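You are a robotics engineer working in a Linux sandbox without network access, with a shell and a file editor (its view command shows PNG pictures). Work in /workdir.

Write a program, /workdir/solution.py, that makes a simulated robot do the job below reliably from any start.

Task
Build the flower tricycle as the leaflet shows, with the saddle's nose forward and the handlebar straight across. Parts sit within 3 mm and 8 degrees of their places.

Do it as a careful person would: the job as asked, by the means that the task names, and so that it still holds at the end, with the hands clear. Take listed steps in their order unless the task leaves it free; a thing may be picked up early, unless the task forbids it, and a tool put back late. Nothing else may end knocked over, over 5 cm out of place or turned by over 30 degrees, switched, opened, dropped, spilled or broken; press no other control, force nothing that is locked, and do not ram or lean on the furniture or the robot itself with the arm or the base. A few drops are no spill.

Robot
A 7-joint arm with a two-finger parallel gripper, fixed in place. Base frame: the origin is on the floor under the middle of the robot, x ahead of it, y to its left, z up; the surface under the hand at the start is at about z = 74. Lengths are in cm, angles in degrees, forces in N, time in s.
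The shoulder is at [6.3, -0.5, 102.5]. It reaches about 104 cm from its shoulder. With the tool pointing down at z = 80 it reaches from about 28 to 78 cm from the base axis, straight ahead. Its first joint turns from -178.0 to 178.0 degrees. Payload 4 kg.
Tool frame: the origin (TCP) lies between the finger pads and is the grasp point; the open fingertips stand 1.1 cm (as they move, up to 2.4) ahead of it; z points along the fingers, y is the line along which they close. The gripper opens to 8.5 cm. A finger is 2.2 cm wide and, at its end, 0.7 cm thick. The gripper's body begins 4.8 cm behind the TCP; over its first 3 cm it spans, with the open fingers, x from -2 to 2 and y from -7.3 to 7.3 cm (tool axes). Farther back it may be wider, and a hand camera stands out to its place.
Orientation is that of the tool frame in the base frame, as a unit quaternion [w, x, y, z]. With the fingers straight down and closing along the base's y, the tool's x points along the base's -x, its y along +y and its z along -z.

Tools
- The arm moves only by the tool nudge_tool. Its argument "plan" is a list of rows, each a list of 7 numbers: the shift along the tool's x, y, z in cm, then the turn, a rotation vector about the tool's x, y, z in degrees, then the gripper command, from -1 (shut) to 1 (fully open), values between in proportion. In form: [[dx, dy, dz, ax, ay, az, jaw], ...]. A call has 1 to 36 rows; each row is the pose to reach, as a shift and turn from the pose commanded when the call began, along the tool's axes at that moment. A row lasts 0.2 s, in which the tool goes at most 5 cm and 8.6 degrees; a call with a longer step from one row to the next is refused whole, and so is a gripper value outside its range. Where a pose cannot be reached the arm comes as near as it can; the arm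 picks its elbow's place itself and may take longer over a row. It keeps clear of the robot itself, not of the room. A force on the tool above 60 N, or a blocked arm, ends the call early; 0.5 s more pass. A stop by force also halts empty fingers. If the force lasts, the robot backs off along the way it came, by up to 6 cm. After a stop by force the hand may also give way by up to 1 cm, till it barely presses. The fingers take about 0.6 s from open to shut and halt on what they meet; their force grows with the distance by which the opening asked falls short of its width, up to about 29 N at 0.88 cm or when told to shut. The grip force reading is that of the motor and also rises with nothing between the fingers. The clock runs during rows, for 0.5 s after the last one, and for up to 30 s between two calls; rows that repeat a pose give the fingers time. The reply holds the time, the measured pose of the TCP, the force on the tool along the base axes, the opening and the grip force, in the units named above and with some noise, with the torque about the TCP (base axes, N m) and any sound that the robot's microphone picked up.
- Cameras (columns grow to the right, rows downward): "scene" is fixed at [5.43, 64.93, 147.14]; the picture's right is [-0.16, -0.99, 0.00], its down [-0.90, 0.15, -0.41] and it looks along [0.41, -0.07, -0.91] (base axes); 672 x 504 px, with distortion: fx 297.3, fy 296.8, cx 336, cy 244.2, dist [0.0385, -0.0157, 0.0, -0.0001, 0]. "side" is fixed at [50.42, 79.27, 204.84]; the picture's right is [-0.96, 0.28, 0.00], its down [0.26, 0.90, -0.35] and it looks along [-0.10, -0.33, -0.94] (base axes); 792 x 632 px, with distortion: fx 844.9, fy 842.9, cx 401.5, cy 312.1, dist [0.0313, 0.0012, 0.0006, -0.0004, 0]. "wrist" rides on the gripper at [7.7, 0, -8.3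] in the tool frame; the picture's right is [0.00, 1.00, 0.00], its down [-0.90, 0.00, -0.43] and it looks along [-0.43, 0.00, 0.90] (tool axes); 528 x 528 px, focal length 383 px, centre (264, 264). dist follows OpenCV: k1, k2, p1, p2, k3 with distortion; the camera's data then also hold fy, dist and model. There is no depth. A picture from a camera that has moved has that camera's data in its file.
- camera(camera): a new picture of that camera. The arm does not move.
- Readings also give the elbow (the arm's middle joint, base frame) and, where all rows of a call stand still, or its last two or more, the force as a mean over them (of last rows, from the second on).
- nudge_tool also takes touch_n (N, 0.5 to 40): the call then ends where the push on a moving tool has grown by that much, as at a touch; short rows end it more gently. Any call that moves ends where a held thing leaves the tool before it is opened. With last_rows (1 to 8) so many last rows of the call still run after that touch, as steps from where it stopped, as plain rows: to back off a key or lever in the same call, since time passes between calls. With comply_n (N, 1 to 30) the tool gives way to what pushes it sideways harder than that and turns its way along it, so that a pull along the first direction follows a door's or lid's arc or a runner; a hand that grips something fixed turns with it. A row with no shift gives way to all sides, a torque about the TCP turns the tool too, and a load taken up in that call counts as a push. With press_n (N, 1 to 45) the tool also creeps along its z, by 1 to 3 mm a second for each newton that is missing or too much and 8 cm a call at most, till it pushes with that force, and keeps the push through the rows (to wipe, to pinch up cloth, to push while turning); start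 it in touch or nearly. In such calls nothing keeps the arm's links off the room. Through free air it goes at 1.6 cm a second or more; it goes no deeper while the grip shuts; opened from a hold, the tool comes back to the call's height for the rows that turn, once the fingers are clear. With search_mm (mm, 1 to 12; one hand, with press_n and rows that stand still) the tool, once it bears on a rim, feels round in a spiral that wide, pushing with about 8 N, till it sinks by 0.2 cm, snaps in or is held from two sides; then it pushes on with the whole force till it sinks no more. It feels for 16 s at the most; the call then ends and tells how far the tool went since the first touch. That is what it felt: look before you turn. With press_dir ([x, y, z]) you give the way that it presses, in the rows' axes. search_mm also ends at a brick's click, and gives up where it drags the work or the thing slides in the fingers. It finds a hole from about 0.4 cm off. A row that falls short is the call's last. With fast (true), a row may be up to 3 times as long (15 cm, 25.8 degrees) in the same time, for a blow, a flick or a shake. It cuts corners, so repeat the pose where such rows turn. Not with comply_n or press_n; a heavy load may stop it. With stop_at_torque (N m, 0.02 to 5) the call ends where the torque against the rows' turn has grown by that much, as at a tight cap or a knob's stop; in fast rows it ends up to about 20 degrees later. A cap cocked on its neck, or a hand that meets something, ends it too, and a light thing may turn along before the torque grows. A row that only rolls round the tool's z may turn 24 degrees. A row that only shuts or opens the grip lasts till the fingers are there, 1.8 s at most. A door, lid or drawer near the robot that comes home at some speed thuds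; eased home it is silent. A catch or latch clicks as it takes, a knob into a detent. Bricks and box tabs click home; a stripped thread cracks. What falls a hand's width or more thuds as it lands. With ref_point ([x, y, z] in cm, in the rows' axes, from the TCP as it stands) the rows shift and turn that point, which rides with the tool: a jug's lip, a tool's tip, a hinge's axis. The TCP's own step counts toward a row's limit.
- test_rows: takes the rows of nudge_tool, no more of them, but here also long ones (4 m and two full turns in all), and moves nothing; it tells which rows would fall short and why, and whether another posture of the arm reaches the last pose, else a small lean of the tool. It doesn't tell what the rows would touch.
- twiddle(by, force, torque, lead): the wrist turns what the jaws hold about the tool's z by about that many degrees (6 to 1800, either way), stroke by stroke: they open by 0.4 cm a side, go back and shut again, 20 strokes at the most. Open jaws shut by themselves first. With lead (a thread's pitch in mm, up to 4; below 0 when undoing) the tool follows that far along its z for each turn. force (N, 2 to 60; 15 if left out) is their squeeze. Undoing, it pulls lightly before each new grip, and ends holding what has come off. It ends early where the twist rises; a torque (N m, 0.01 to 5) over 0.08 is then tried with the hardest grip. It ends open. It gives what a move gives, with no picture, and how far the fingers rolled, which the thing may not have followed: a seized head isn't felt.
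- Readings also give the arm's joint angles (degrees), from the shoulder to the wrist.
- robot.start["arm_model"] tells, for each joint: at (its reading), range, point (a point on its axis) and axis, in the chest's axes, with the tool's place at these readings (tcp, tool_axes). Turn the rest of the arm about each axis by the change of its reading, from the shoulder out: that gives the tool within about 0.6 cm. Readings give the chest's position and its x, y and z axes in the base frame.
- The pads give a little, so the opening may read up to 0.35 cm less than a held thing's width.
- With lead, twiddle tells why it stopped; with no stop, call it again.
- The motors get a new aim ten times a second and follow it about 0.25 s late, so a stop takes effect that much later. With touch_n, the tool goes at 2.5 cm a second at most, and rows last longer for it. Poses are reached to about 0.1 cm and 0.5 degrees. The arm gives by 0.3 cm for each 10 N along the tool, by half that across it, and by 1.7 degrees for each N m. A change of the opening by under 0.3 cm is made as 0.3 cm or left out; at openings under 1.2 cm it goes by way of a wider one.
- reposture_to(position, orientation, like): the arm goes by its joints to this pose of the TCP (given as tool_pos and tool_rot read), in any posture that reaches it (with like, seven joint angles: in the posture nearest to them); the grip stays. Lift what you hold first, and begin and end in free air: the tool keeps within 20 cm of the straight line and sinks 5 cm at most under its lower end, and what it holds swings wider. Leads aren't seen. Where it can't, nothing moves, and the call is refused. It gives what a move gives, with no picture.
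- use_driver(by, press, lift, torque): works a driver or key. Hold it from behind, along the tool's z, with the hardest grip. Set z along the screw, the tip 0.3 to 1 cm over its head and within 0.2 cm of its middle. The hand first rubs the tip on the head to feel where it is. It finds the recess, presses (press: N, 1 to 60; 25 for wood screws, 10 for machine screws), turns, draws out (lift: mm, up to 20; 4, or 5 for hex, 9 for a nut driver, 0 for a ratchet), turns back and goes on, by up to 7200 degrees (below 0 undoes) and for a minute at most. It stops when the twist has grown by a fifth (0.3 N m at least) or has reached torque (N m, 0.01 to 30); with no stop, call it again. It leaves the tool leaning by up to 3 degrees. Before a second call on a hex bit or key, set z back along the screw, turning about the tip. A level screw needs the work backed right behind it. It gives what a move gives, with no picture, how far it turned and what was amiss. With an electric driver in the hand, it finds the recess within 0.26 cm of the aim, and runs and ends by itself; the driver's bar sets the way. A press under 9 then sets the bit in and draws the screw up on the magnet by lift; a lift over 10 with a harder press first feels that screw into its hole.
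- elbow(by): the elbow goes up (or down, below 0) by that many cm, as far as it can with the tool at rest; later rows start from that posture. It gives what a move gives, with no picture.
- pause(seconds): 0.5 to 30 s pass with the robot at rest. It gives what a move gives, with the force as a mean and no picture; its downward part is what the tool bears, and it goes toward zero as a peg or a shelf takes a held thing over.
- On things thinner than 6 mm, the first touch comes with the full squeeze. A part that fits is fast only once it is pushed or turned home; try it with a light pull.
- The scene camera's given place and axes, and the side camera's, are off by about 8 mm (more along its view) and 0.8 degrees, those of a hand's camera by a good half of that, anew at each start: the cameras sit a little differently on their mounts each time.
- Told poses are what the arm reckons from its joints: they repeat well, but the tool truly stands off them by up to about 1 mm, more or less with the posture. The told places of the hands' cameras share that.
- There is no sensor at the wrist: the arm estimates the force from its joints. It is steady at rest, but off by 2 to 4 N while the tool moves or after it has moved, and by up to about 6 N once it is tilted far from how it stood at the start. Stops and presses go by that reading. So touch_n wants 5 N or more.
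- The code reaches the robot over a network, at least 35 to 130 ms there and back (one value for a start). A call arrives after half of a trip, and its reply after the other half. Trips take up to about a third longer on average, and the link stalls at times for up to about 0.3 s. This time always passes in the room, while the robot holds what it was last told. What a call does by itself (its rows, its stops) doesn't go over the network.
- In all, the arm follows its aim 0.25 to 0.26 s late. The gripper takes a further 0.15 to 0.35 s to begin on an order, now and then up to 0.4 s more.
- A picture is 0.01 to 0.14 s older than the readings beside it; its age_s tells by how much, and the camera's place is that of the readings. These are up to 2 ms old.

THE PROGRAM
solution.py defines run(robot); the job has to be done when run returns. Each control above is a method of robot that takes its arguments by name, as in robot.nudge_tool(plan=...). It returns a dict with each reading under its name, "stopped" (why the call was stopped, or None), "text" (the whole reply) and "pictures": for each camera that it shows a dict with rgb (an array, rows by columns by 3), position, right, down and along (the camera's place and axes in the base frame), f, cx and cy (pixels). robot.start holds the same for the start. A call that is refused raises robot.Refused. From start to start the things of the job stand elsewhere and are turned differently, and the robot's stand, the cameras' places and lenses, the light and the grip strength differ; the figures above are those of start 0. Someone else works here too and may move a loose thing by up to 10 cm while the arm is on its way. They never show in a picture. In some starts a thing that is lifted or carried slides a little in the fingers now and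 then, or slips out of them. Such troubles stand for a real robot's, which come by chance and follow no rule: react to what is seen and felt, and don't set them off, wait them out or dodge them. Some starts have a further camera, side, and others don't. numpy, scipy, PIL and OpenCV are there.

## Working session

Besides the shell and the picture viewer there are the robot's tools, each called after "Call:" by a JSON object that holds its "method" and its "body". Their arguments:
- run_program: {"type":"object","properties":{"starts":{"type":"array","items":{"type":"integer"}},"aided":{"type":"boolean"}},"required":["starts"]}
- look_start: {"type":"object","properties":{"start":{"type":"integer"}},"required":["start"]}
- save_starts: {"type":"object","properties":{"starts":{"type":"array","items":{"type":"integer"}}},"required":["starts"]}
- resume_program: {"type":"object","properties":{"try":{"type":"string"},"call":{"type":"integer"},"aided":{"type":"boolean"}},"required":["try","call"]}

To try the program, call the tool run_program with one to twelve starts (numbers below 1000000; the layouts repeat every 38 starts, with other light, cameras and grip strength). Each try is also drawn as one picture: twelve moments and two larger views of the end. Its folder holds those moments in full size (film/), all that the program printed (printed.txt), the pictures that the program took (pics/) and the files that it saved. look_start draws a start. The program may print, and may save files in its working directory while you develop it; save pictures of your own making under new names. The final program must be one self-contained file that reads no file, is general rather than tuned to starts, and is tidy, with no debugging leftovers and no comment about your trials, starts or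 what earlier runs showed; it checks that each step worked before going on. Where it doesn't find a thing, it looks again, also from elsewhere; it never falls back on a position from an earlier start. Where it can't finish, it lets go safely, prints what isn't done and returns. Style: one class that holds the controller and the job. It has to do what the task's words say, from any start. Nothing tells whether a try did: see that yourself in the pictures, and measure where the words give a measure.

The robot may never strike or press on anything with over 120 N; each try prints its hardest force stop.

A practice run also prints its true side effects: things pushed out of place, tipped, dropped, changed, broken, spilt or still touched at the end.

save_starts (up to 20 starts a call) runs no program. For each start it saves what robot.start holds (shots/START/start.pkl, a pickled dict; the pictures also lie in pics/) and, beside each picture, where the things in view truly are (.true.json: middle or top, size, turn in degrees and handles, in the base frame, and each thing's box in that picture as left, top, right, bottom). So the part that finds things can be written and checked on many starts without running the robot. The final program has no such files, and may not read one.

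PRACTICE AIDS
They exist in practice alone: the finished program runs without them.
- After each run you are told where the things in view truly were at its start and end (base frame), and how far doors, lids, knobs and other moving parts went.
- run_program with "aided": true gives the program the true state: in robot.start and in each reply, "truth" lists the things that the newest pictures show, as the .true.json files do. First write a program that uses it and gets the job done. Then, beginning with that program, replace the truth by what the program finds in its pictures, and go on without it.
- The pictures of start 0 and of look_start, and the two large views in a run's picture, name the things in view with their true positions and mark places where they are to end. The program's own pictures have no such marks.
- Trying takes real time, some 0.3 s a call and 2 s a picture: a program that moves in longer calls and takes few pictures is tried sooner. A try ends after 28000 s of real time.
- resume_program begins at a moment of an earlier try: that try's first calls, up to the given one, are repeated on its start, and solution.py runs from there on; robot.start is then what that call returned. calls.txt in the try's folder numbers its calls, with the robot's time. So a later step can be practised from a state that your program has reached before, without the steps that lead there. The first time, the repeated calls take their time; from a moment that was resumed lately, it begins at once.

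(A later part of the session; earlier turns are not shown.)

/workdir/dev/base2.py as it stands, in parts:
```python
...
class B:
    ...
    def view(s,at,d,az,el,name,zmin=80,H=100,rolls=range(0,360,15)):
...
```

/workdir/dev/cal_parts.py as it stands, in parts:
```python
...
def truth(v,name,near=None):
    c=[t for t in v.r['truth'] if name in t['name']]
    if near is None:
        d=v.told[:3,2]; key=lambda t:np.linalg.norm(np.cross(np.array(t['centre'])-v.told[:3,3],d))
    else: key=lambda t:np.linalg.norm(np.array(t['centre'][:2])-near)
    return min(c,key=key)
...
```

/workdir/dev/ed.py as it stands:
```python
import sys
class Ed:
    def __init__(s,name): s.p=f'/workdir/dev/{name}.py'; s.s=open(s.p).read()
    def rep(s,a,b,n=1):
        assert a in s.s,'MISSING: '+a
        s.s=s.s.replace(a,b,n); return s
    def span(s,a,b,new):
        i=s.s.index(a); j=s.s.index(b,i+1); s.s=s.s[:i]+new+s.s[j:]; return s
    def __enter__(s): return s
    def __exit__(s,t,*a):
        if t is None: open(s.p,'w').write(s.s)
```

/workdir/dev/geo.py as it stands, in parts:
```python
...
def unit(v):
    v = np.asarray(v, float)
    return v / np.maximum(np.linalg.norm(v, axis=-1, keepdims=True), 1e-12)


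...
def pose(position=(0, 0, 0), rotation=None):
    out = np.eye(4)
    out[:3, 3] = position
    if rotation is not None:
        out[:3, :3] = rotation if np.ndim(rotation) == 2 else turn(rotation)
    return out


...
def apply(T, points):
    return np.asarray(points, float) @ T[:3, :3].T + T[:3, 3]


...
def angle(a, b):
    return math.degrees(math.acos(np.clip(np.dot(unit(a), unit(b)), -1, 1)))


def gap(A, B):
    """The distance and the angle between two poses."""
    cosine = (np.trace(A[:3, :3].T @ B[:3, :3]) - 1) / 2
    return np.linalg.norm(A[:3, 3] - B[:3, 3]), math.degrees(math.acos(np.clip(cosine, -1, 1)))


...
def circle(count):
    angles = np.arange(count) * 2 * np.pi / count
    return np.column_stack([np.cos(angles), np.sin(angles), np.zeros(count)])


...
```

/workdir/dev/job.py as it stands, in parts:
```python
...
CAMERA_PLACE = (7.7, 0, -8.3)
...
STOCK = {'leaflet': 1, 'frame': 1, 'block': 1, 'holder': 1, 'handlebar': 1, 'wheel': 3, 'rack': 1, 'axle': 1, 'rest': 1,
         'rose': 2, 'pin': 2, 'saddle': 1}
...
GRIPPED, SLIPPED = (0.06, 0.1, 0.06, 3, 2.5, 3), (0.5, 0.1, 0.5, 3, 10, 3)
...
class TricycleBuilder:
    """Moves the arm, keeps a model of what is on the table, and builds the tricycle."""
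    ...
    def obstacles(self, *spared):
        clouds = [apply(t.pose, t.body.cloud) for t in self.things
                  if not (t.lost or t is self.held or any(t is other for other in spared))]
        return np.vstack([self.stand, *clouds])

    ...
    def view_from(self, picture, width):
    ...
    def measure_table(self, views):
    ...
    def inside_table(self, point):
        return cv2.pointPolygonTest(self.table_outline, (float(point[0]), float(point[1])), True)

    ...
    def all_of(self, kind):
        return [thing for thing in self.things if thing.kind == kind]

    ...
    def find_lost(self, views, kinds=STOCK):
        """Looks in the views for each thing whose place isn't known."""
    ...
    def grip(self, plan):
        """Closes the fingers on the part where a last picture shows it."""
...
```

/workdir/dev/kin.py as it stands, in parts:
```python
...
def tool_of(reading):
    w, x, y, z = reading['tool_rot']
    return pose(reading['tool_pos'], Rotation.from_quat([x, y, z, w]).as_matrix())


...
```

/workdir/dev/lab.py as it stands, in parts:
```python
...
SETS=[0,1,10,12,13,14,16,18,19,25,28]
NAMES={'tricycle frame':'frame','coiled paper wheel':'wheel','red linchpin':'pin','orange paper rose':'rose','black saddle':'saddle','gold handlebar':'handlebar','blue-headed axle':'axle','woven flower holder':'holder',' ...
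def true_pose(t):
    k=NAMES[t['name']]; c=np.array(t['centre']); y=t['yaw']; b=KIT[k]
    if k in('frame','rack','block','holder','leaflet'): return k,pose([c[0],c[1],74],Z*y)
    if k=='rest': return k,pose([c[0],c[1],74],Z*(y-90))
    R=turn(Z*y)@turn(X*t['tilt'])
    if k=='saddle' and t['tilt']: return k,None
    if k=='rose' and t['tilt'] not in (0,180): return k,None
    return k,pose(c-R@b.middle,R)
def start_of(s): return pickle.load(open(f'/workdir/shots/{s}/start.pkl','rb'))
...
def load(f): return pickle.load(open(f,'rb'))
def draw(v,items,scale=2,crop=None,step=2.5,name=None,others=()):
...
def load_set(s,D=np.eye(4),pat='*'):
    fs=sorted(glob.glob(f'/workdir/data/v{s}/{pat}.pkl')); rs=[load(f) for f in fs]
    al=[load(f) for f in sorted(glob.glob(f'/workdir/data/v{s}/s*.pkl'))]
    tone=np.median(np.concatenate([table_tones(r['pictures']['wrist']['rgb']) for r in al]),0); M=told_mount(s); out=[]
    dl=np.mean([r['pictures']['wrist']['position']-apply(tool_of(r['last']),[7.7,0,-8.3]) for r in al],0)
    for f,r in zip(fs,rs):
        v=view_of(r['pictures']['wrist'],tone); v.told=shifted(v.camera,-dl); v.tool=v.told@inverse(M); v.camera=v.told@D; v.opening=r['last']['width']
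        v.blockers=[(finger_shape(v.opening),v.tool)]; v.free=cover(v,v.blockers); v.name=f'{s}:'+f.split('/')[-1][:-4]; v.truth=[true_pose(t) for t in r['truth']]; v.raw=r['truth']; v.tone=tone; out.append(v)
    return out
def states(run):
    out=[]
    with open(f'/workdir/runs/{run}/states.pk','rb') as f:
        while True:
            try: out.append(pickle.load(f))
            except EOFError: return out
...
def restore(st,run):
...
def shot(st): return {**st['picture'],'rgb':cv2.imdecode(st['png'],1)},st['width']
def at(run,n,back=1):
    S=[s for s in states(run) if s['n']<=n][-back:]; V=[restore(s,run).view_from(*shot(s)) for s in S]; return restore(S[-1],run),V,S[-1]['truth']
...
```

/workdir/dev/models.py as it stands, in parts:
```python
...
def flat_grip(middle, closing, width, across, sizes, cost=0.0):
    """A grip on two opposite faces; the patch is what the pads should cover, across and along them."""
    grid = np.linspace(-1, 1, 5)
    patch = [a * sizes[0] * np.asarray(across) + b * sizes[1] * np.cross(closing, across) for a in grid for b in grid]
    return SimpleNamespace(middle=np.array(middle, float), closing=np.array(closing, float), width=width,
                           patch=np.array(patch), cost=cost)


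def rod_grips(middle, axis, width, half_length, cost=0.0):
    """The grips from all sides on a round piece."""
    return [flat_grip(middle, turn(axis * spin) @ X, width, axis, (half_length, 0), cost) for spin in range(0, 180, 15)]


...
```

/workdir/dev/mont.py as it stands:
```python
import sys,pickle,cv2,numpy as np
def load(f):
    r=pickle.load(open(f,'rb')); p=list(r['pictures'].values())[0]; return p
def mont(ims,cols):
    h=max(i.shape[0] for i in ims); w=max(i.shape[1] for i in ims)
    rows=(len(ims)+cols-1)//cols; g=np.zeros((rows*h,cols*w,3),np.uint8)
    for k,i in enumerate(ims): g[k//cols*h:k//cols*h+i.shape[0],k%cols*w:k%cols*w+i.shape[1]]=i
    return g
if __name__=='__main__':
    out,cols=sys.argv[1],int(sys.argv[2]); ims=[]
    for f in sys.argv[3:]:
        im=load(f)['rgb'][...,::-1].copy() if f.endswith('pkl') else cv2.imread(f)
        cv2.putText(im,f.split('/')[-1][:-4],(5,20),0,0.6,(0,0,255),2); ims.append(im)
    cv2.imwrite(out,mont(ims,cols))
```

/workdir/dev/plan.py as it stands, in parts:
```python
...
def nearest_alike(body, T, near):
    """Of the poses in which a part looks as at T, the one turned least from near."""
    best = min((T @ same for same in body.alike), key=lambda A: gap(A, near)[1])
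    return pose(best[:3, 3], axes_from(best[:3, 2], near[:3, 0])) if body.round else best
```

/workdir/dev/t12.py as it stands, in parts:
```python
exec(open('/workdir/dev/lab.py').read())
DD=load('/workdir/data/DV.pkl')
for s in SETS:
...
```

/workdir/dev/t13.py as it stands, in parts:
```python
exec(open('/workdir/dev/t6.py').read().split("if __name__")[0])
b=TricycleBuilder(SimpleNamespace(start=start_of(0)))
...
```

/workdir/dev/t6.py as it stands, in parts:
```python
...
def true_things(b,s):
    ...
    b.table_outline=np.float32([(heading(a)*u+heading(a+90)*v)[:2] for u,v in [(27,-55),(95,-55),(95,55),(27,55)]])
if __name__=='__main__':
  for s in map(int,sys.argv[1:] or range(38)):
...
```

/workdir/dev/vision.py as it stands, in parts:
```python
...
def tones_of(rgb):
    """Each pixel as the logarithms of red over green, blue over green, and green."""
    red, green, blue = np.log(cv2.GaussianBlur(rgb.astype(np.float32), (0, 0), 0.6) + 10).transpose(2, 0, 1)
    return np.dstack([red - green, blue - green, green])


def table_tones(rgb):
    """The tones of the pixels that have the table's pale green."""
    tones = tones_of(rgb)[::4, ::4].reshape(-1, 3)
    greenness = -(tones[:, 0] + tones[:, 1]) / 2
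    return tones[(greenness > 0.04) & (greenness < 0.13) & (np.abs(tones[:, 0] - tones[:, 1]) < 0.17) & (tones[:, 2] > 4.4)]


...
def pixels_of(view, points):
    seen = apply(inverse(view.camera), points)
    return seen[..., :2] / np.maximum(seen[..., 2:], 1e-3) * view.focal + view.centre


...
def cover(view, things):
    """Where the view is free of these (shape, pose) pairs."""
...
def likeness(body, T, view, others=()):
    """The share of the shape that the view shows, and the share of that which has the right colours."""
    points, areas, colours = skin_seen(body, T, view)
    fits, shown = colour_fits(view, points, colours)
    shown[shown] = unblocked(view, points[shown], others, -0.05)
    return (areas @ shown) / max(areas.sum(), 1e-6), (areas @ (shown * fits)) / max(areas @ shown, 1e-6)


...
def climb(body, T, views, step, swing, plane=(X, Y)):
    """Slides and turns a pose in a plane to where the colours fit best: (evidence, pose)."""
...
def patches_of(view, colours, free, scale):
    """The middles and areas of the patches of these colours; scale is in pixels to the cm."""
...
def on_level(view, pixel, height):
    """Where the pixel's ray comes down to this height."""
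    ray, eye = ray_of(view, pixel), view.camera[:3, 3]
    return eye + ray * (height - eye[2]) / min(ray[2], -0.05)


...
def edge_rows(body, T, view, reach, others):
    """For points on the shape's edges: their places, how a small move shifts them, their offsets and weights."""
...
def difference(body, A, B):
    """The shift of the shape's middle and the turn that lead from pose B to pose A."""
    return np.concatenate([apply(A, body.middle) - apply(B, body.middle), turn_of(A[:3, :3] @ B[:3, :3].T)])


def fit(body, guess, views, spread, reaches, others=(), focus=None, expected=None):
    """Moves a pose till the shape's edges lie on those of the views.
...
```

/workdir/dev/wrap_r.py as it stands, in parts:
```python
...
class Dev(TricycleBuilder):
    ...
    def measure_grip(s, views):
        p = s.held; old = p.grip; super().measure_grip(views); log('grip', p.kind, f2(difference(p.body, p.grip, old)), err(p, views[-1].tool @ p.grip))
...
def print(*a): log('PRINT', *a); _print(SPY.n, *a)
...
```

View /tmp/v.png

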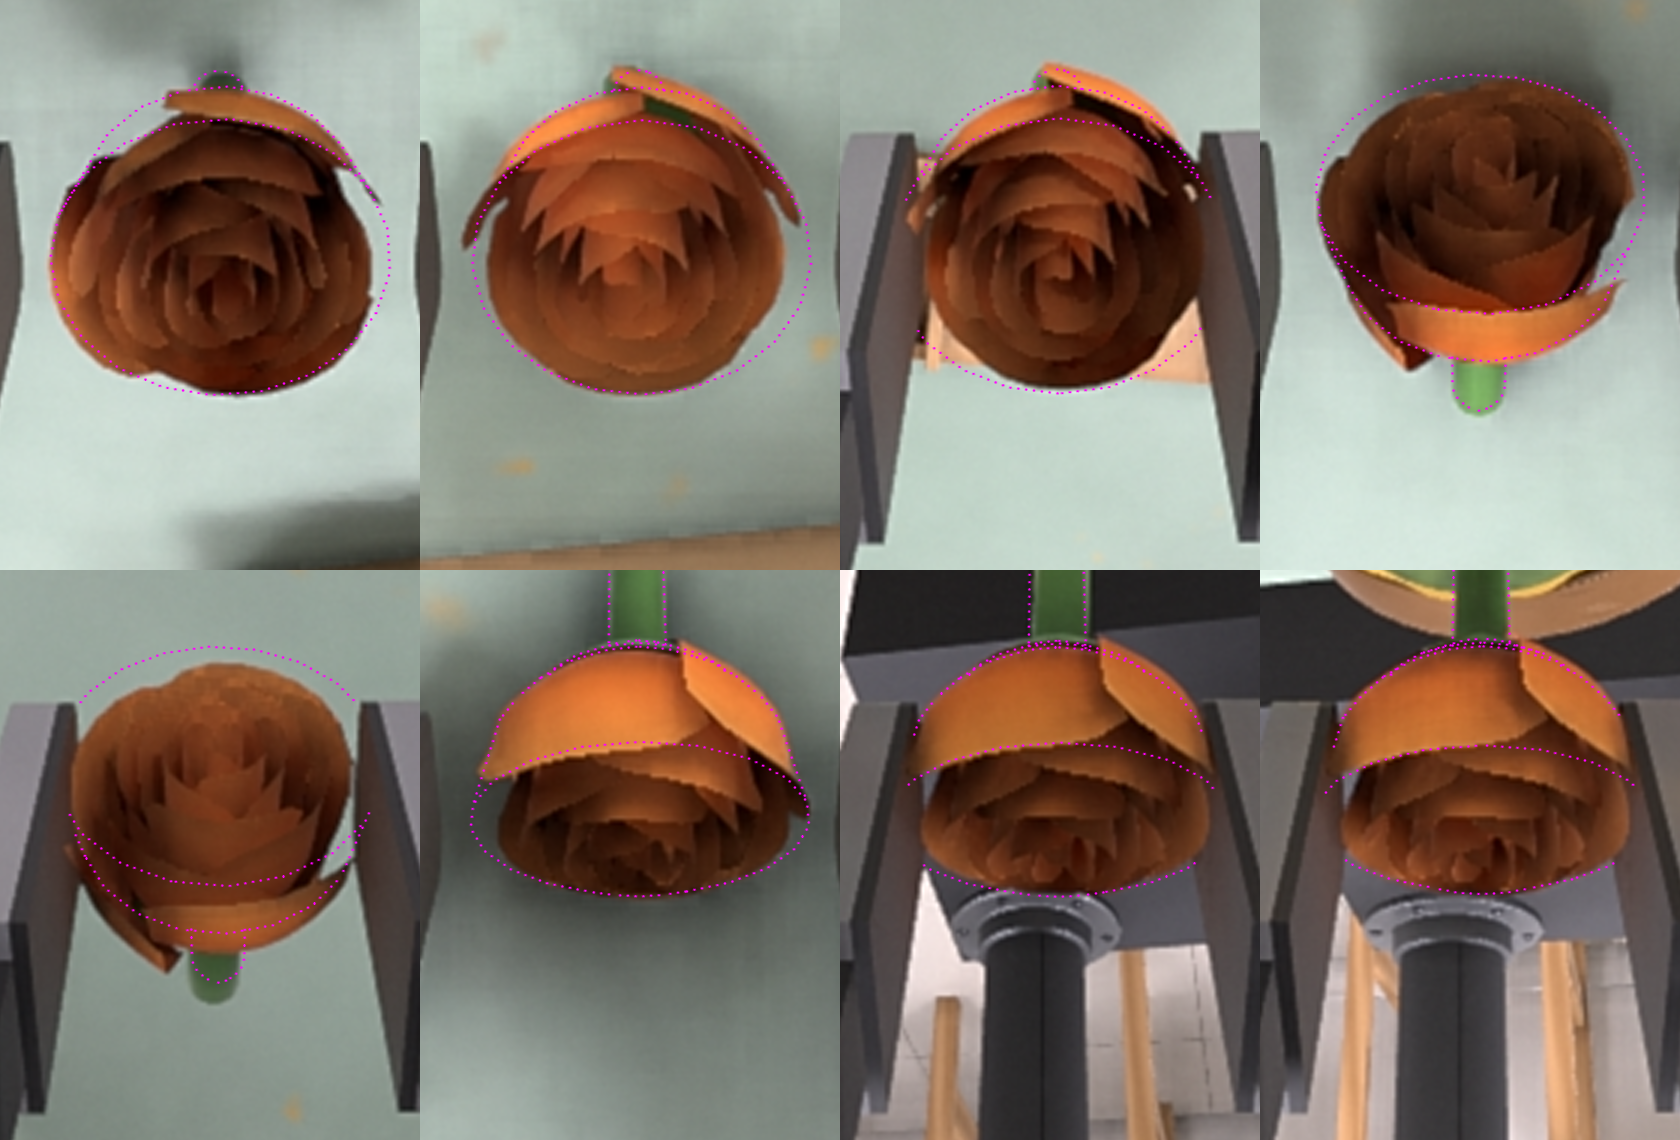

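```bash
cd /workdir/dev; python3 - <<'E'
from ed import Ed
with Ed('geo') as e:
    e.rep('''def hidden(body, points''','''def squeezed(body, way, share):
    """The shape as it looks when it is pressed to this share of its width along a direction."""
    press = np.eye(3) - (1 - share) * np.outer(way, way)
    edges = np.concatenate([body.edges[:, :2] @ press, body.edges[:, 2:]], 1)
    planes = np.float32(np.hstack([body.planes[:, :3] @ np.linalg.inv(press), body.planes[:, 3:]]))
    return altered(body, edges=edges, planes=planes, skin=altered(body.skin, points=body.skin.points @ press))


def hidden(body, points''')
    e.rep('''X, Y, Z = np.eye(3)
''','''X, Y, Z = np.eye(3)


def altered(record, **changes):
    return SimpleNamespace(**{**vars(record), **changes})
''')
with Ed('models') as e:
    e.rep("X, 4.0, Y, (0.8, 0.9)), flat_grip(1.1 * Z, X, 4.0,", "X, 4.1, Y, (0.8, 0.9)), flat_grip(1.1 * Z, X, 4.1,")
    e.rep("rod_grips(1.5 * Z, Z, 3.4, 0.55)", "rod_grips(1.5 * Z, Z, 3.45, 0.55)")
    e.rep("body.is_part, body.round = bool(alike), len(alike) > 2", "body.is_part, body.round, body.soft = bool(alike), len(alike) > 2, kind in ('holder', 'rose')")
with Ed('vision') as e:
    e.rep("SimpleNamespace(**{**vars(view), 'blockers': []})", "altered(view, blockers=[])")
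    e.rep("np.zeros((0, 3)), np.zeros((0, 6)), np.zeros(0), np.zeros(0)", "np.zeros((0, 3)), np.zeros((0, 6)), np.zeros(0), np.zeros(0), np.zeros(0)")
    e.rep("""    return points, np.hstack([pull, np.radians(np.cross(points - apply(T, body.middle), pull))]), offsets, weights
""", """    rows = np.hstack([pull, np.radians(np.cross(points - apply(T, body.middle), pull))])
    return points, rows, offsets, weights, np.where(body.edge_colours[edge] == 'rose', np.maximum(1, RAGGED * view.focal / depths), 1)
""")
    e.rep("their offsets and weights.", "their offsets, clearness and scatter.")
    e.rep("""        points, rows, offsets, clear = map(np.concatenate, zip(*[edge_rows(body, T, v, reach, others) for v in views]))
""","""        found = [edge_rows(body, T, view, reach, others) for view in views]
        points, rows, offsets, clear, scatter = map(np.concatenate, zip(*found))
        rows, offsets = rows / scatter[:, None], offsets / scatter
""")
    e.rep("def tones_of(rgb):", "RAGGED = 0.1  # how far the petals stand off a rose's smooth shape\n\n\ndef tones_of(rgb):")
with Ed('job') as e:
    e.rep("SimpleNamespace(**{**vars(view), 'camera': self.mount @ self.correction, 'blockers': around})", "altered(view, camera=self.mount @ self.correction, blockers=around)")
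    e.rep("""        body, seen = part.body, [view.in_hand for view in views]
""", """        body, seen = part.body, [view.in_hand for view in views]
        if body.soft:
            body = squeezed(body, part.grip[1, :3], min(1, self.width / part.width))
""")
E
cat > t15.py <<'E'
# replays measure_grip over all carries of the given runs; prints old and new errors
exec(open('/workdir/dev/lab.py').read())
def E(b,p,v,tr):
    T=v.tool@p.grip; c=apply(T,p.body.middle); L=[t for t in tr if NAMES.get(t['name'])==p.kind]
    if not L: return None
    t=min(L,key=lambda t:np.linalg.norm(c-t['centre'])); return np.r_[v.tool[:3,:3].T@(c-t['centre']),angle(T[:3,2],Z)-t['tilt']]
kinds=sys.argv[1].split(',')
for run in sys.argv[2:]:
    S=states(run); cur=None
    for st in S:
        if st['held'] is None: cur=None; continue
        if kinds!=['all'] and st['things'][st['held']]['kind'] not in kinds: continue
        b=restore(st,run); p=b.held; v=b.view_from(*shot(st))
        if p.kind=='holder': p.width=4.1
        if p.kind=='rose': p.width=3.45
        if cur is None or cur[0]!=st['held']: V=[]; print(run,p.kind)
        else: p.grip,p.first_grip=cur[1:]
        V=(V if len(V)<3 else [])+[v]; e0=E(b,p,v,st['truth']); old=p.grip; b.measure_grip(V); e1=E(b,p,v,st['truth']); cur=(st['held'],p.grip,p.first_grip)
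        if e0 is not None: print('  ',st['n'],e0.round(2),'->',e1.round(2),'rot',difference(p.body,p.grip,old)[3:].round(1))
E
cd ..; export OMP_NUM_THREADS=1 OPENBLAS_NUM_THREADS=1; python3 dev/t15.py holder,rose 016_start11 013_start18 013_start11
```

```text
016_start11 holder
   223 [ 0.11  0.03 -0.08 -0.8 ] -> [ 0.1   0.02 -0.06 -0.2 ] rot [0.6 0.2 0.1]
   225 [ 0.11  0.02 -0.03 -0.03] -> [ 0.1   0.02 -0.02 -0.12] rot [ 0.1 -0.1 -0.1]
   227 [ 0.08  0.04 -0.04 -0.13] -> [ 0.07  0.04 -0.04 -0.17] rot [ 0.1 -0.  -0. ]
   230 [0.06 0.02 0.04 0.82] -> [ 0.07  0.03  0.01 -0.31] rot [-0.5 -1.2  0.1]
   232 [ 0.14 -0.   -0.03  1.65] -> [ 0.13  0.01 -0.06 -0.1 ] rot [-1.1 -2.1  0.2]
   236 [ 0.12  0.01 -0.06 -0.24] -> [ 0.12  0.   -0.06 -0.22] rot [-0.1 -0.   0.1]
   238 [ 0.13  0.05 -0.02  0.2 ] -> [ 0.13  0.05 -0.02  0.19] rot [0.1 0.  0. ]
   240 [ 0.06 -0.02 -0.06  0.16] -> [ 0.05 -0.02 -0.06  0.09] rot [ 0.  -0.1 -0. ]
   243 [0.05 0.04 0.01 0.77] -> [0.06 0.04 0.02 0.41] rot [-0.  -0.4 -0.1]
   245 [0.1  0.04 0.07 2.96] -> [0.13 0.04 0.08 1.22] rot [ 0.6 -1.7 -0.3]
   249 [0.14 0.03 0.07 1.69] -> [ 0.09  0.    0.02 -0.05] rot [ 1.2 -1.8  0. ]
   251 [ 0.09  0.    0.02 -0.08] -> [ 0.09  0.    0.02 -0.08] rot [ 0.4 -0.1 -0.1]
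   253 [ 0.05 -0.01 -0.02 -0.11] -> [ 0.07  0.01 -0.04  0.03] rot [-1.3  0.2  0.2]
   256 [0.04 0.   0.01 0.88] -> [ 0.04 -0.03  0.03  0.45] rot [ 1.3 -0.7 -0.1]
   258 [ 0.08 -0.04  0.07  2.5 ] -> [ 0.1  -0.05  0.03  1.  ] rot [ 0.4 -1.7  0.1]
   262 [ 0.13  0.   -0.47 -0.63] -> [-0.    0.01 -0.01 -0.38] rot [ 0.1  0.3 -0.3]
   264 [ 0.02 -0.01 -0.03  0.25] -> [ 0.03 -0.01 -0.04  0.34] rot [ 0.1  0.1 -0.1]
   266 [ 0.02  0.01 -0.03  0.34] -> [ 0.02  0.01 -0.03  0.32] rot [-0.1  0.   0. ]
   269 [-0.02  0.02 -0.04  0.11] -> [-0.01  0.03 -0.05  0.02] rot [-0.3 -0.   0. ]
016_start11 rose
   297 [-0.04 -0.01  0.01  0.07] -> [-0.04 -0.01  0.02  1.13] rot [0.3 1.  0.2]
   299 [-0.   -0.02 -0.04  0.41] -> [ 0.01 -0.01 -0.03  1.05] rot [-0.2  0.8 -0.2]
   301 [ 0.02 -0.06 -0.08  1.03] -> [ 0.02 -0.06 -0.07  1.11] rot [-0.1  0.1  0.1]
   304 [ 0.05 -0.03 -0.05  0.69] -> [ 0.04 -0.02 -0.06  0.01] rot [ 0.1 -1.   0. ]
016_start11 rose
   324 [ 0.01  0.02  0.22 -0.1 ] -> [ -0.74   0.05   1.44 -22.4 ] rot [-0.2 22.3  0.3]
016_start11 rose
   341 [ 0.04 -0.03  0.09  0.24] -> [ 0.06 -0.04  0.1   0.65] rot [-0.6  0.4  0.2]
   343 [-0.01 -0.03  0.12 -0.17] -> [-0.   -0.02  0.12 -0.33] rot [-0.   0.2 -0.1]
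   345 [ 0.02 -0.04  0.04 -1.18] -> [ 0.02 -0.01  0.04 -1.17] rot [0.  0.2 0.3]
   348 [ 0.05  0.01  0.07 -0.21] -> [ 0.02 -0.01  0.08 -0.32] rot [ 0.5 -0.2 -0.5]
013_start18 holder
   263 [ 0.13  0.01 -0.1   0.26] -> [ 0.08  0.04 -0.1   0.41] rot [-0.6  0.2  0.2]
   265 [ 0.12  0.07 -0.14  0.09] -> [ 0.09  0.06 -0.12 -0.12] rot [ 0.1 -0.3 -0.1]
   267 [ 0.02  0.04 -0.09  0.58] -> [ 0.    0.04 -0.07  0.24] rot [ 0.3 -0.2 -0.2]
013_start18 rose
   285 [-0.02 -0.01  0.01  0.36] -> [-0.03  0.01  0.   -0.63] rot [0.2 1.1 0. ]
   287 [ 0.02  0.07 -0.06 -1.24] -> [ 0.02  0.07 -0.05 -1.3 ] rot [0.2 0.1 0. ]
   289 [ 0.05  0.02  0.03 -0.53] -> [ 0.05  0.02  0.03 -0.68] rot [-0.1  0.1 -0.1]
013_start18 rose
   320 [-0.08 -0.11 -0.03 -0.12] -> [-0.03 -0.07  0.01 -0.96] rot [ 1.5 -0.8  1.7]
013_start18 rose
   338 [ 0.01  0.02 -0.02 -0.98] -> [ 0.05  0.    0.   -0.3 ] rot [-0.   0.7 -0. ]
   340 [-0.02  0.02 -0.02 -0.44] -> [-0.02  0.02 -0.02 -0.48] rot [ 0.   0.  -0.1]
   342 [ 0.02 -0.02  0.01 -0.09] -> [ 0.02 -0.02  0.02 -0.12] rot [-0.  0. -0.]
013_start11 holder
   220 [ 0.07 -0.   -0.   -0.84] -> [-0.11 -0.01  0.14 -0.81] rot [-0.1  0.   0. ]
013_start11 holder
   244 [-0.02  0.06 -0.35  0.32] -> [-0.04  0.08  0.09  1.68] rot [-0.8 -1.2  0.3]
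   246 [0.04 0.03 0.12 0.86] -> [0.04 0.   0.13 0.55] rot [ 1.5 -0.  -0.4]
   248 [ 0.03 -0.01  0.1   1.31] -> [0.04 0.03 0.09 1.39] rot [-1.2  0.1  0.2]
   256 [ 0.01 -0.02  0.06  1.47] -> [-0.01 -0.02  0.07  1.58] rot [-0.5  0.1  0.3]
   258 [0.03 0.05 0.08 0.92] -> [0.04 0.04 0.07 0.69] rot [ 0.2  0.1 -0.1]
   260 [-0.02 -0.05  0.03  0.67] -> [-0.01 -0.05  0.02  0.4 ] rot [ 0.4  0.1 -0.1]
   268 [0.03 0.01 0.01 1.6 ] -> [0.01 0.03 0.01 2.02] rot [-0.8  0.1  0.1]
   270 [0.04 0.04 0.07 1.19] -> [ 0.05 -0.    0.06  0.47] rot [ 1.9  0.  -0.5]
   272 [ 0.03 -0.01  0.04  0.48] -> [ 0.03 -0.    0.04  0.44] rot [ 0.1  0.  -0.1]
   280 [-0.05 -0.06  0.03  1.31] -> [-0.07 -0.02  0.04  1.85] rot [-2.   0.2  0.4]
   282 [-0.03 -0.02  0.07  1.82] -> [-0.02 -0.07  0.07  1.43] rot [ 1.8  0.  -0.3]
   284 [ 0.02 -0.05  0.1   1.  ] -> [0.02 0.   0.1  1.7 ] rot [-1.8 -0.   0.4]
```

```bash
cd /workdir/dev; python3 - <<'E'
from ed import Ed
with Ed('job') as e:
    e.rep("""        loose = max([fit(body, T, seen[-1:], SLIPPED, (8, 5, 3, 2, 2)) for T in starts], key=lambda f: f.agreement)
""", """        loose = max([fit(body, T, seen[-1:], SLIPPED, (8, 5, 3, 2, 2), expected=part.grip) for T in starts],
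                    key=lambda f: f.agreement)
""")
E
cat > /tmp/a.py <<'E'
exec(open('/workdir/dev/lab.py').read())
b,V,tr=at('016_start11',324); v=V[-1]; p=b.held; p.width=3.45; body=squeezed(p.body,p.grip[1,:3],b.width/p.width); seen=[v.in_hand]
firm = fit(body, p.grip, seen, GRIPPED, (5, 3, 2, 2), expected=p.first_grip)
starts = p.grip, climb(body, p.grip, seen, 0.35, 10, (Z, X))[1]
L=[fit(body, T, seen, SLIPPED, (8, 5, 3, 2, 2),expected=p.grip) for T in starts]; ims=[]
print(difference(body,starts[1],p.grip))
for x in [firm]+L:
    print('   ',difference(p.body,x.pose,p.grip).round(2),'%.0f %.2f'%(x.support,x.agreement),np.round(likeness(body,x.pose,seen[0]),2),np.sqrt(np.diag(x.covariance)).round(2))
    ims.append(draw(seen[0],[(body,x.pose)],scale=3)[260*3:450*3,195*3:335*3])
cv2.imwrite('/tmp/v.png',mont(ims,3))
E
python3 /tmp/a.py
```

```text
[-0.962  0.     1.225 -0.    15.     0.   ]
    [-0.   -0.03 -0.    0.04 -0.16  0.26] 25 0.17 [0.97 0.86] [0.05 0.04 0.05 2.91 1.78 1.28]
    [-0.13 -0.02 -0.19  0.19 -0.87  0.83] 94 0.65 [0.97 0.93] [0.13 0.03 0.14 2.81 0.83 1.08]
    [-0.15  0.01 -0.18 -0.32  8.67 -0.56] 83 0.64 [0.95 0.89] [0.15 0.06 0.26 2.73 2.72 2.26]
```

View /tmp/v.png

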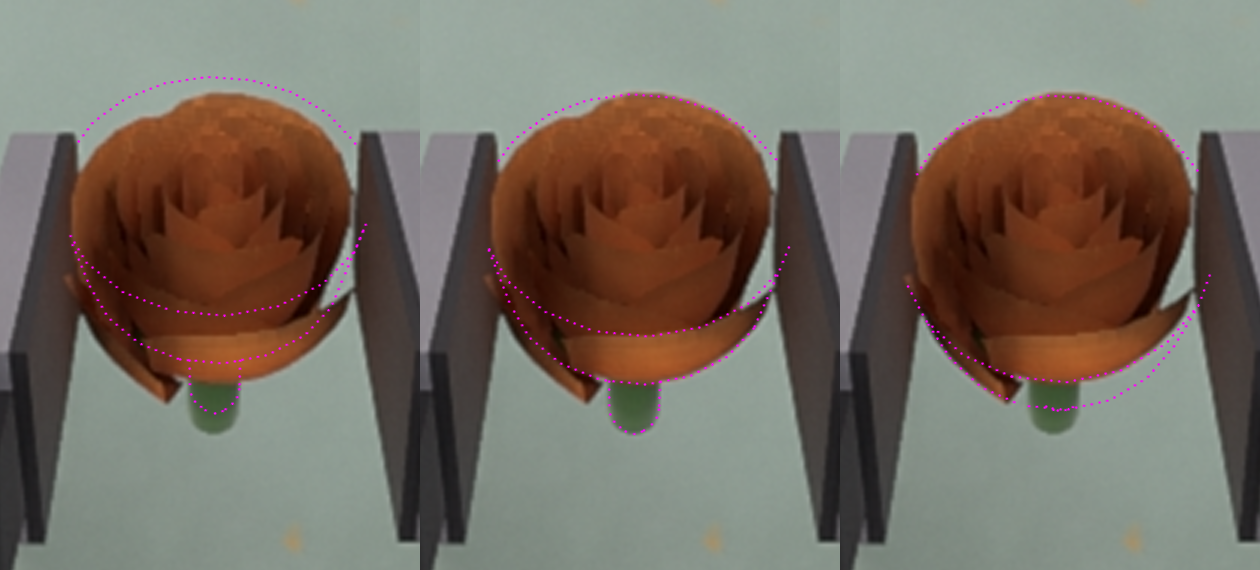

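```bash
cd /workdir/dev; python3 - <<'E'
from ed import Ed
with Ed('job') as e:
    e.rep("""                    key=lambda f: f.agreement)
        if loose""", """                    key=lambda f: f.support * f.agreement)
        if loose""")
E
cat > t5.py <<'E'
# replays the survey's detection on data sets (numbers) or runs (names)
exec(open('/workdir/dev/lab.py').read())
DD=load('/workdir/data/DV.pkl')
def builder(s):
    if 'start' in s:
        S=states(s); sw=[x for x in S if not x['things']]; last=[x for x in S if x['things'] and abs(x['correction']-np.eye(4)).max()>0][0]
        b=restore(last,s); shots=[shot(x) for x in sw]; tr=[t for x in sw for t in x['truth']]
        if not tr: tr=load(f'/workdir/runs/{s}/truth.pk')
    else:
        s=int(s); b=TricycleBuilder(SimpleNamespace(start=start_of(s))); R=[load(f) for f in sorted(glob.glob(f'/workdir/data/v{s}/s*.pkl'))]
        shots=[(r['pictures']['wrist'],r['last']['width']) for r in R]; b.camera_offsets=[r['pictures']['wrist']['position']-apply(tool_of(r['last']),CAMERA_PLACE) for r in R]
        b.table_tone=np.median(np.concatenate([table_tones(p['rgb']) for p,_ in shots]),0); b.correction=DD[s]; tr=[x for r in R for x in r['truth']]
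    b.held=None
    for sl in b.slots: sl.part=None
    b.things=[SimpleNamespace(kind=k,body=b.kit[k],pose=None,lost=True) for k,c in STOCK.items() for _ in range(c)]
    V=[b.view_from(*x) for x in shots]; b.measure_table(V); return b,V,tr
def report(b,tr):
    o=[]
    for th in b.things:
        if th.lost: o.append(th.kind+':LOST'); continue
        c=apply(th.pose,th.body.middle); L=[x for x in tr if NAMES[x['name']]==th.kind]
        if not L: continue
        x=min(L,key=lambda x:np.linalg.norm(c-x['centre'])); e=np.linalg.norm(c-x['centre']); tl=angle(th.pose[:3,2],Z); T=true_pose(x)[1]
        ya=0 if T is None else gap(nearest_alike(th.body,th.pose,T),T)[1]
        if th.kind in('pin','block','rack'): ya=min(ya,180-ya)
        if e>0.5 or abs(tl-x['tilt'])>8 or ya>8: o.append(f"{th.kind}:{e:.1f}/{tl:.0f}({x['tilt']})/{ya:.0f}"+(str(c.round()) if e>2 else ''))
    return o
if __name__=='__main__':
  for s in sys.argv[1:] or map(str,SETS):
    b,V,tr=builder(s); t=time.time(); b.find_lost(V)
    print(s,'%.1fs'%(time.time()-t),*report(b,tr),flush=True)
E
cd ..; export OMP_NUM_THREADS=1 OPENBLAS_NUM_THREADS=1; python3 dev/t5.py 0 1 10 12 13 14 015_start11 > /tmp/o1 2>&1 & python3 dev/t5.py 16 18 19 25 28 013_start18 013_start11 2>&1; wait; cat /tmp/o1
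```

```text
16 29.1s saddle:0.5/72(90)/0
18 51.9s wheel:LOST
19 31.2s
25 32.9s rose:3.2/64(0)/68[94. 30. 75.]
28 24.7s saddle:LOST
013_start18 33.4s wheel:LOST wheel:LOST wheel:LOST
013_start11 46.4s saddle:76.7/72(90)/0[21. 17. 75.]
0 30.6s wheel:0.6/90(90)/0 saddle:1.9/0(90)/0
1 21.0s wheel:LOST wheel:LOST
10 35.3s
12 51.4s saddle:34.3/72(90)/0[21. -9. 75.]
13 33.4s wheel:0.6/90(90)/0
14 30.0s axle:0.6/90(90)/13
015_start11 43.5s saddle:76.7/72(90)/0[21. 17. 75.]
```

```bash
cd /workdir; cat > /tmp/a.py <<'E'
__name__='x'; exec(open('/workdir/dev/t5.py').read())
ims=[]
for s,kind,pt in [('013_start18','wheel',None),('1','wheel',None),('015_start11','saddle',[21,17,75]),('12','saddle',[21,-9,75]),('28','saddle',None),('0','saddle',None)]:
    b,V,tr=builder(s); P=np.array(pt or [t for t in tr if NAMES[t['name']]==kind][0]['centre'],float)
    v=min(V,key=lambda v:np.linalg.norm(pixels_of(v,P)-264)); im=v.rgb[...,::-1].copy()
    o=pixels_of(v,np.array([[*p,74] for p in b.table_outline[:,0]])); cv2.polylines(im,[o.round().astype(np.int32)],True,(0,0,255)); cv2.circle(im,tuple(int(x) for x in pixels_of(v,P)),25,(255,0,255))
    ims.append(im); print(s,P,b.inside_table(P))
cv2.imwrite('/tmp/v.png',mont(ims,3))
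E
python3 /tmp/a.py
```

```text
013_start18 [40.2 42.  79.1] 17.29481138363785
1 [ 7.4 58.8 79.1] 9.143712184790145
015_start11 [21. 17. 75.] -1.9331874251934789
12 [21. -9. 75.] -0.26149794811335497
28 [95.3 14.  76.1] 8.78478811895168
0 [47.8 14.7 76.3] 11.398621987183883
```

View /tmp/v.png

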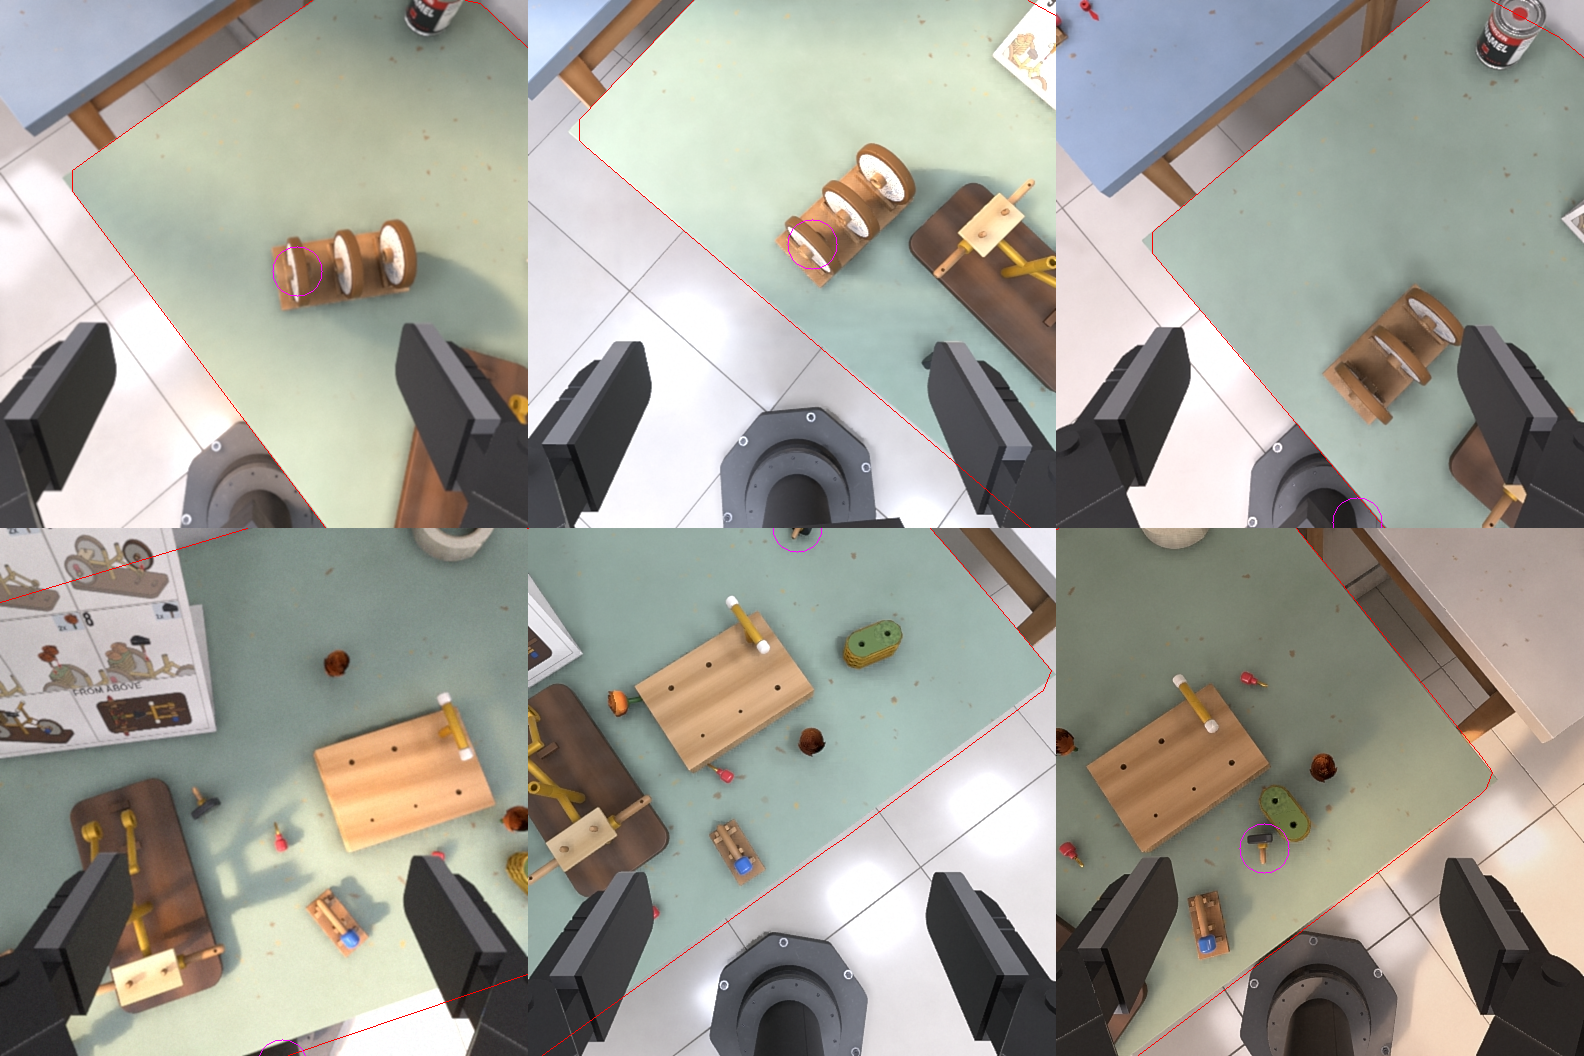

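```bash
cd /workdir/dev; python3 - <<'E'
from ed import Ed
with Ed('vision') as e:
    e.span('def patches_of(', 'def on_level(', '''def patches_of(view, colours, free, scale):
    """The pixels of each patch of these colours; scale is in pixels to the cm."""
    mask = np.uint8(np.maximum.reduce([view.colours[c] for c in colours]) > 200) * free
    mask = cv2.morphologyEx(mask, cv2.MORPH_OPEN, np.ones((3, 3)))
    mask = cv2.morphologyEx(mask, cv2.MORPH_CLOSE, np.ones((int(scale / 8) * 2 + 3,) * 2))
    count, labels = cv2.connectedComponents(mask)
    return [np.argwhere(labels == k)[:, ::-1] for k in range(1, count)]


def middles_of(pixels, count):
    """The middles of so many equal shares of a patch, cut across its length."""
    length = np.linalg.eigh(np.cov(pixels.T))[1][:, -1]
    return [share.mean(0) for share in np.array_split(pixels[(pixels @ length).argsort()], count)]


''')
with Ed('job') as e:
    e.span("        found = []\n        for pixel, area in patches_of", "            views = [v for v in more_views", '''        seeds, found = [], []
        for patch in patches_of(view, body.keys, view.free * cover(view, lookalikes), scale):
            far = np.linalg.norm(on_level(view, patch.mean(0), self.table) - view.camera[:3, 3])
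            size = len(patch) * (far / view.focal) ** 2 / body.key_area
            seeds += [pixel for count in range(1, STOCK[thing.kind] + 1) if 0.25 + 0.7 * (count - 1) < size / count < 5
                      for pixel in middles_of(patch, count)]
        for pixel in seeds:
            place = on_level(view, pixel, self.table + 1.5)
            if self.inside_table(place) < (-25 if thing.kind == 'leaflet' else -3):
                continue
''')
    e.rep("""        found = [f for f in found if f.quality > 0.22
""","""        found = [f for f in found if f.quality > 0.22 and (not body.is_part or self.inside_table(f.pose[:3, 3]) > 0.5)
""")
E
cat ed.py; cd ..; export OMP_NUM_THREADS=1 OPENBLAS_NUM_THREADS=1; python3 dev/t5.py  1 12 015_start11 > /tmp/o1 2>&1 & python3 dev/t5.py 18 013_start18 013_start11 2>&1; wait; cat /tmp/o1
cat > /tmp/a.py <<'E'
__name__='x'; exec(open('/workdir/dev/t6.py').read())
ims=[]
for s in (33,36,15,4,10,19):
    b=TricycleBuilder(SimpleNamespace(start=start_of(s))); true_things(b,s); im=np.full((500,500,3),255,np.uint8)
    cloud=lambda t:cKDTree(b.obstacles(t)[:,:2]).query(apply(t.pose,t.body.middle)[:2])[0]
    p=min(b.all_of('pin'),key=cloud); c=p.pose[:3,3]; print(s,c.round(1),np.hypot(*c[:2]).round())
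    for t in b.things:
        for q in apply(t.pose,t.body.cloud):
            u=(-(q-c)[[1,0]]*18+250).astype(int); h=int(np.clip((q[2]-74)*25,0,255)); cv2.circle(im,(int(u[0]),int(u[1])),2,(0,0,255) if t is p else (h,120,255-h),-1)
    d=-unit(c[:2])[[1,0]]; cv2.arrowedLine(im,(50,50),tuple((50-d*40).astype(int).tolist()),(0,0,0),2); cv2.putText(im,str(s),(400,30),0,1,(0,0,0),2); ims.append(im)
cv2.imwrite('/tmp/v.png',mont(ims,3))
E
python3 /tmp/a.py
```

```text
import sys
class Ed:
    def __init__(s,name): s.p=f'/workdir/dev/{name}.py'; s.s=open(s.p).read()
    def rep(s,a,b,n=1):
        assert a in s.s,'MISSING: '+a
        s.s=s.s.replace(a,b,n); return s
    def span(s,a,b,new):
        i=s.s.index(a); j=s.s.index(b,i+1); s.s=s.s[:i]+new+s.s[j:]; return s
    def __enter__(s): return s
    def __exit__(s,t,*a):
        if t is None: open(s.p,'w').write(s.s)
18 66.4s
013_start18 46.3s
013_start11 56.9s
1 27.9s
12 61.8s
015_start11 56.9s
33 [46.9 33.2 74.8] 57.0
36 [74.3 22.  74.8] 78.0
15 [32.5  2.2 74.8] 33.0
4 [48.3 15.4 74.8] 51.0
10 [43.  14.7 74.7] 45.0
19 [75.  26.1 74.8] 79.0
```

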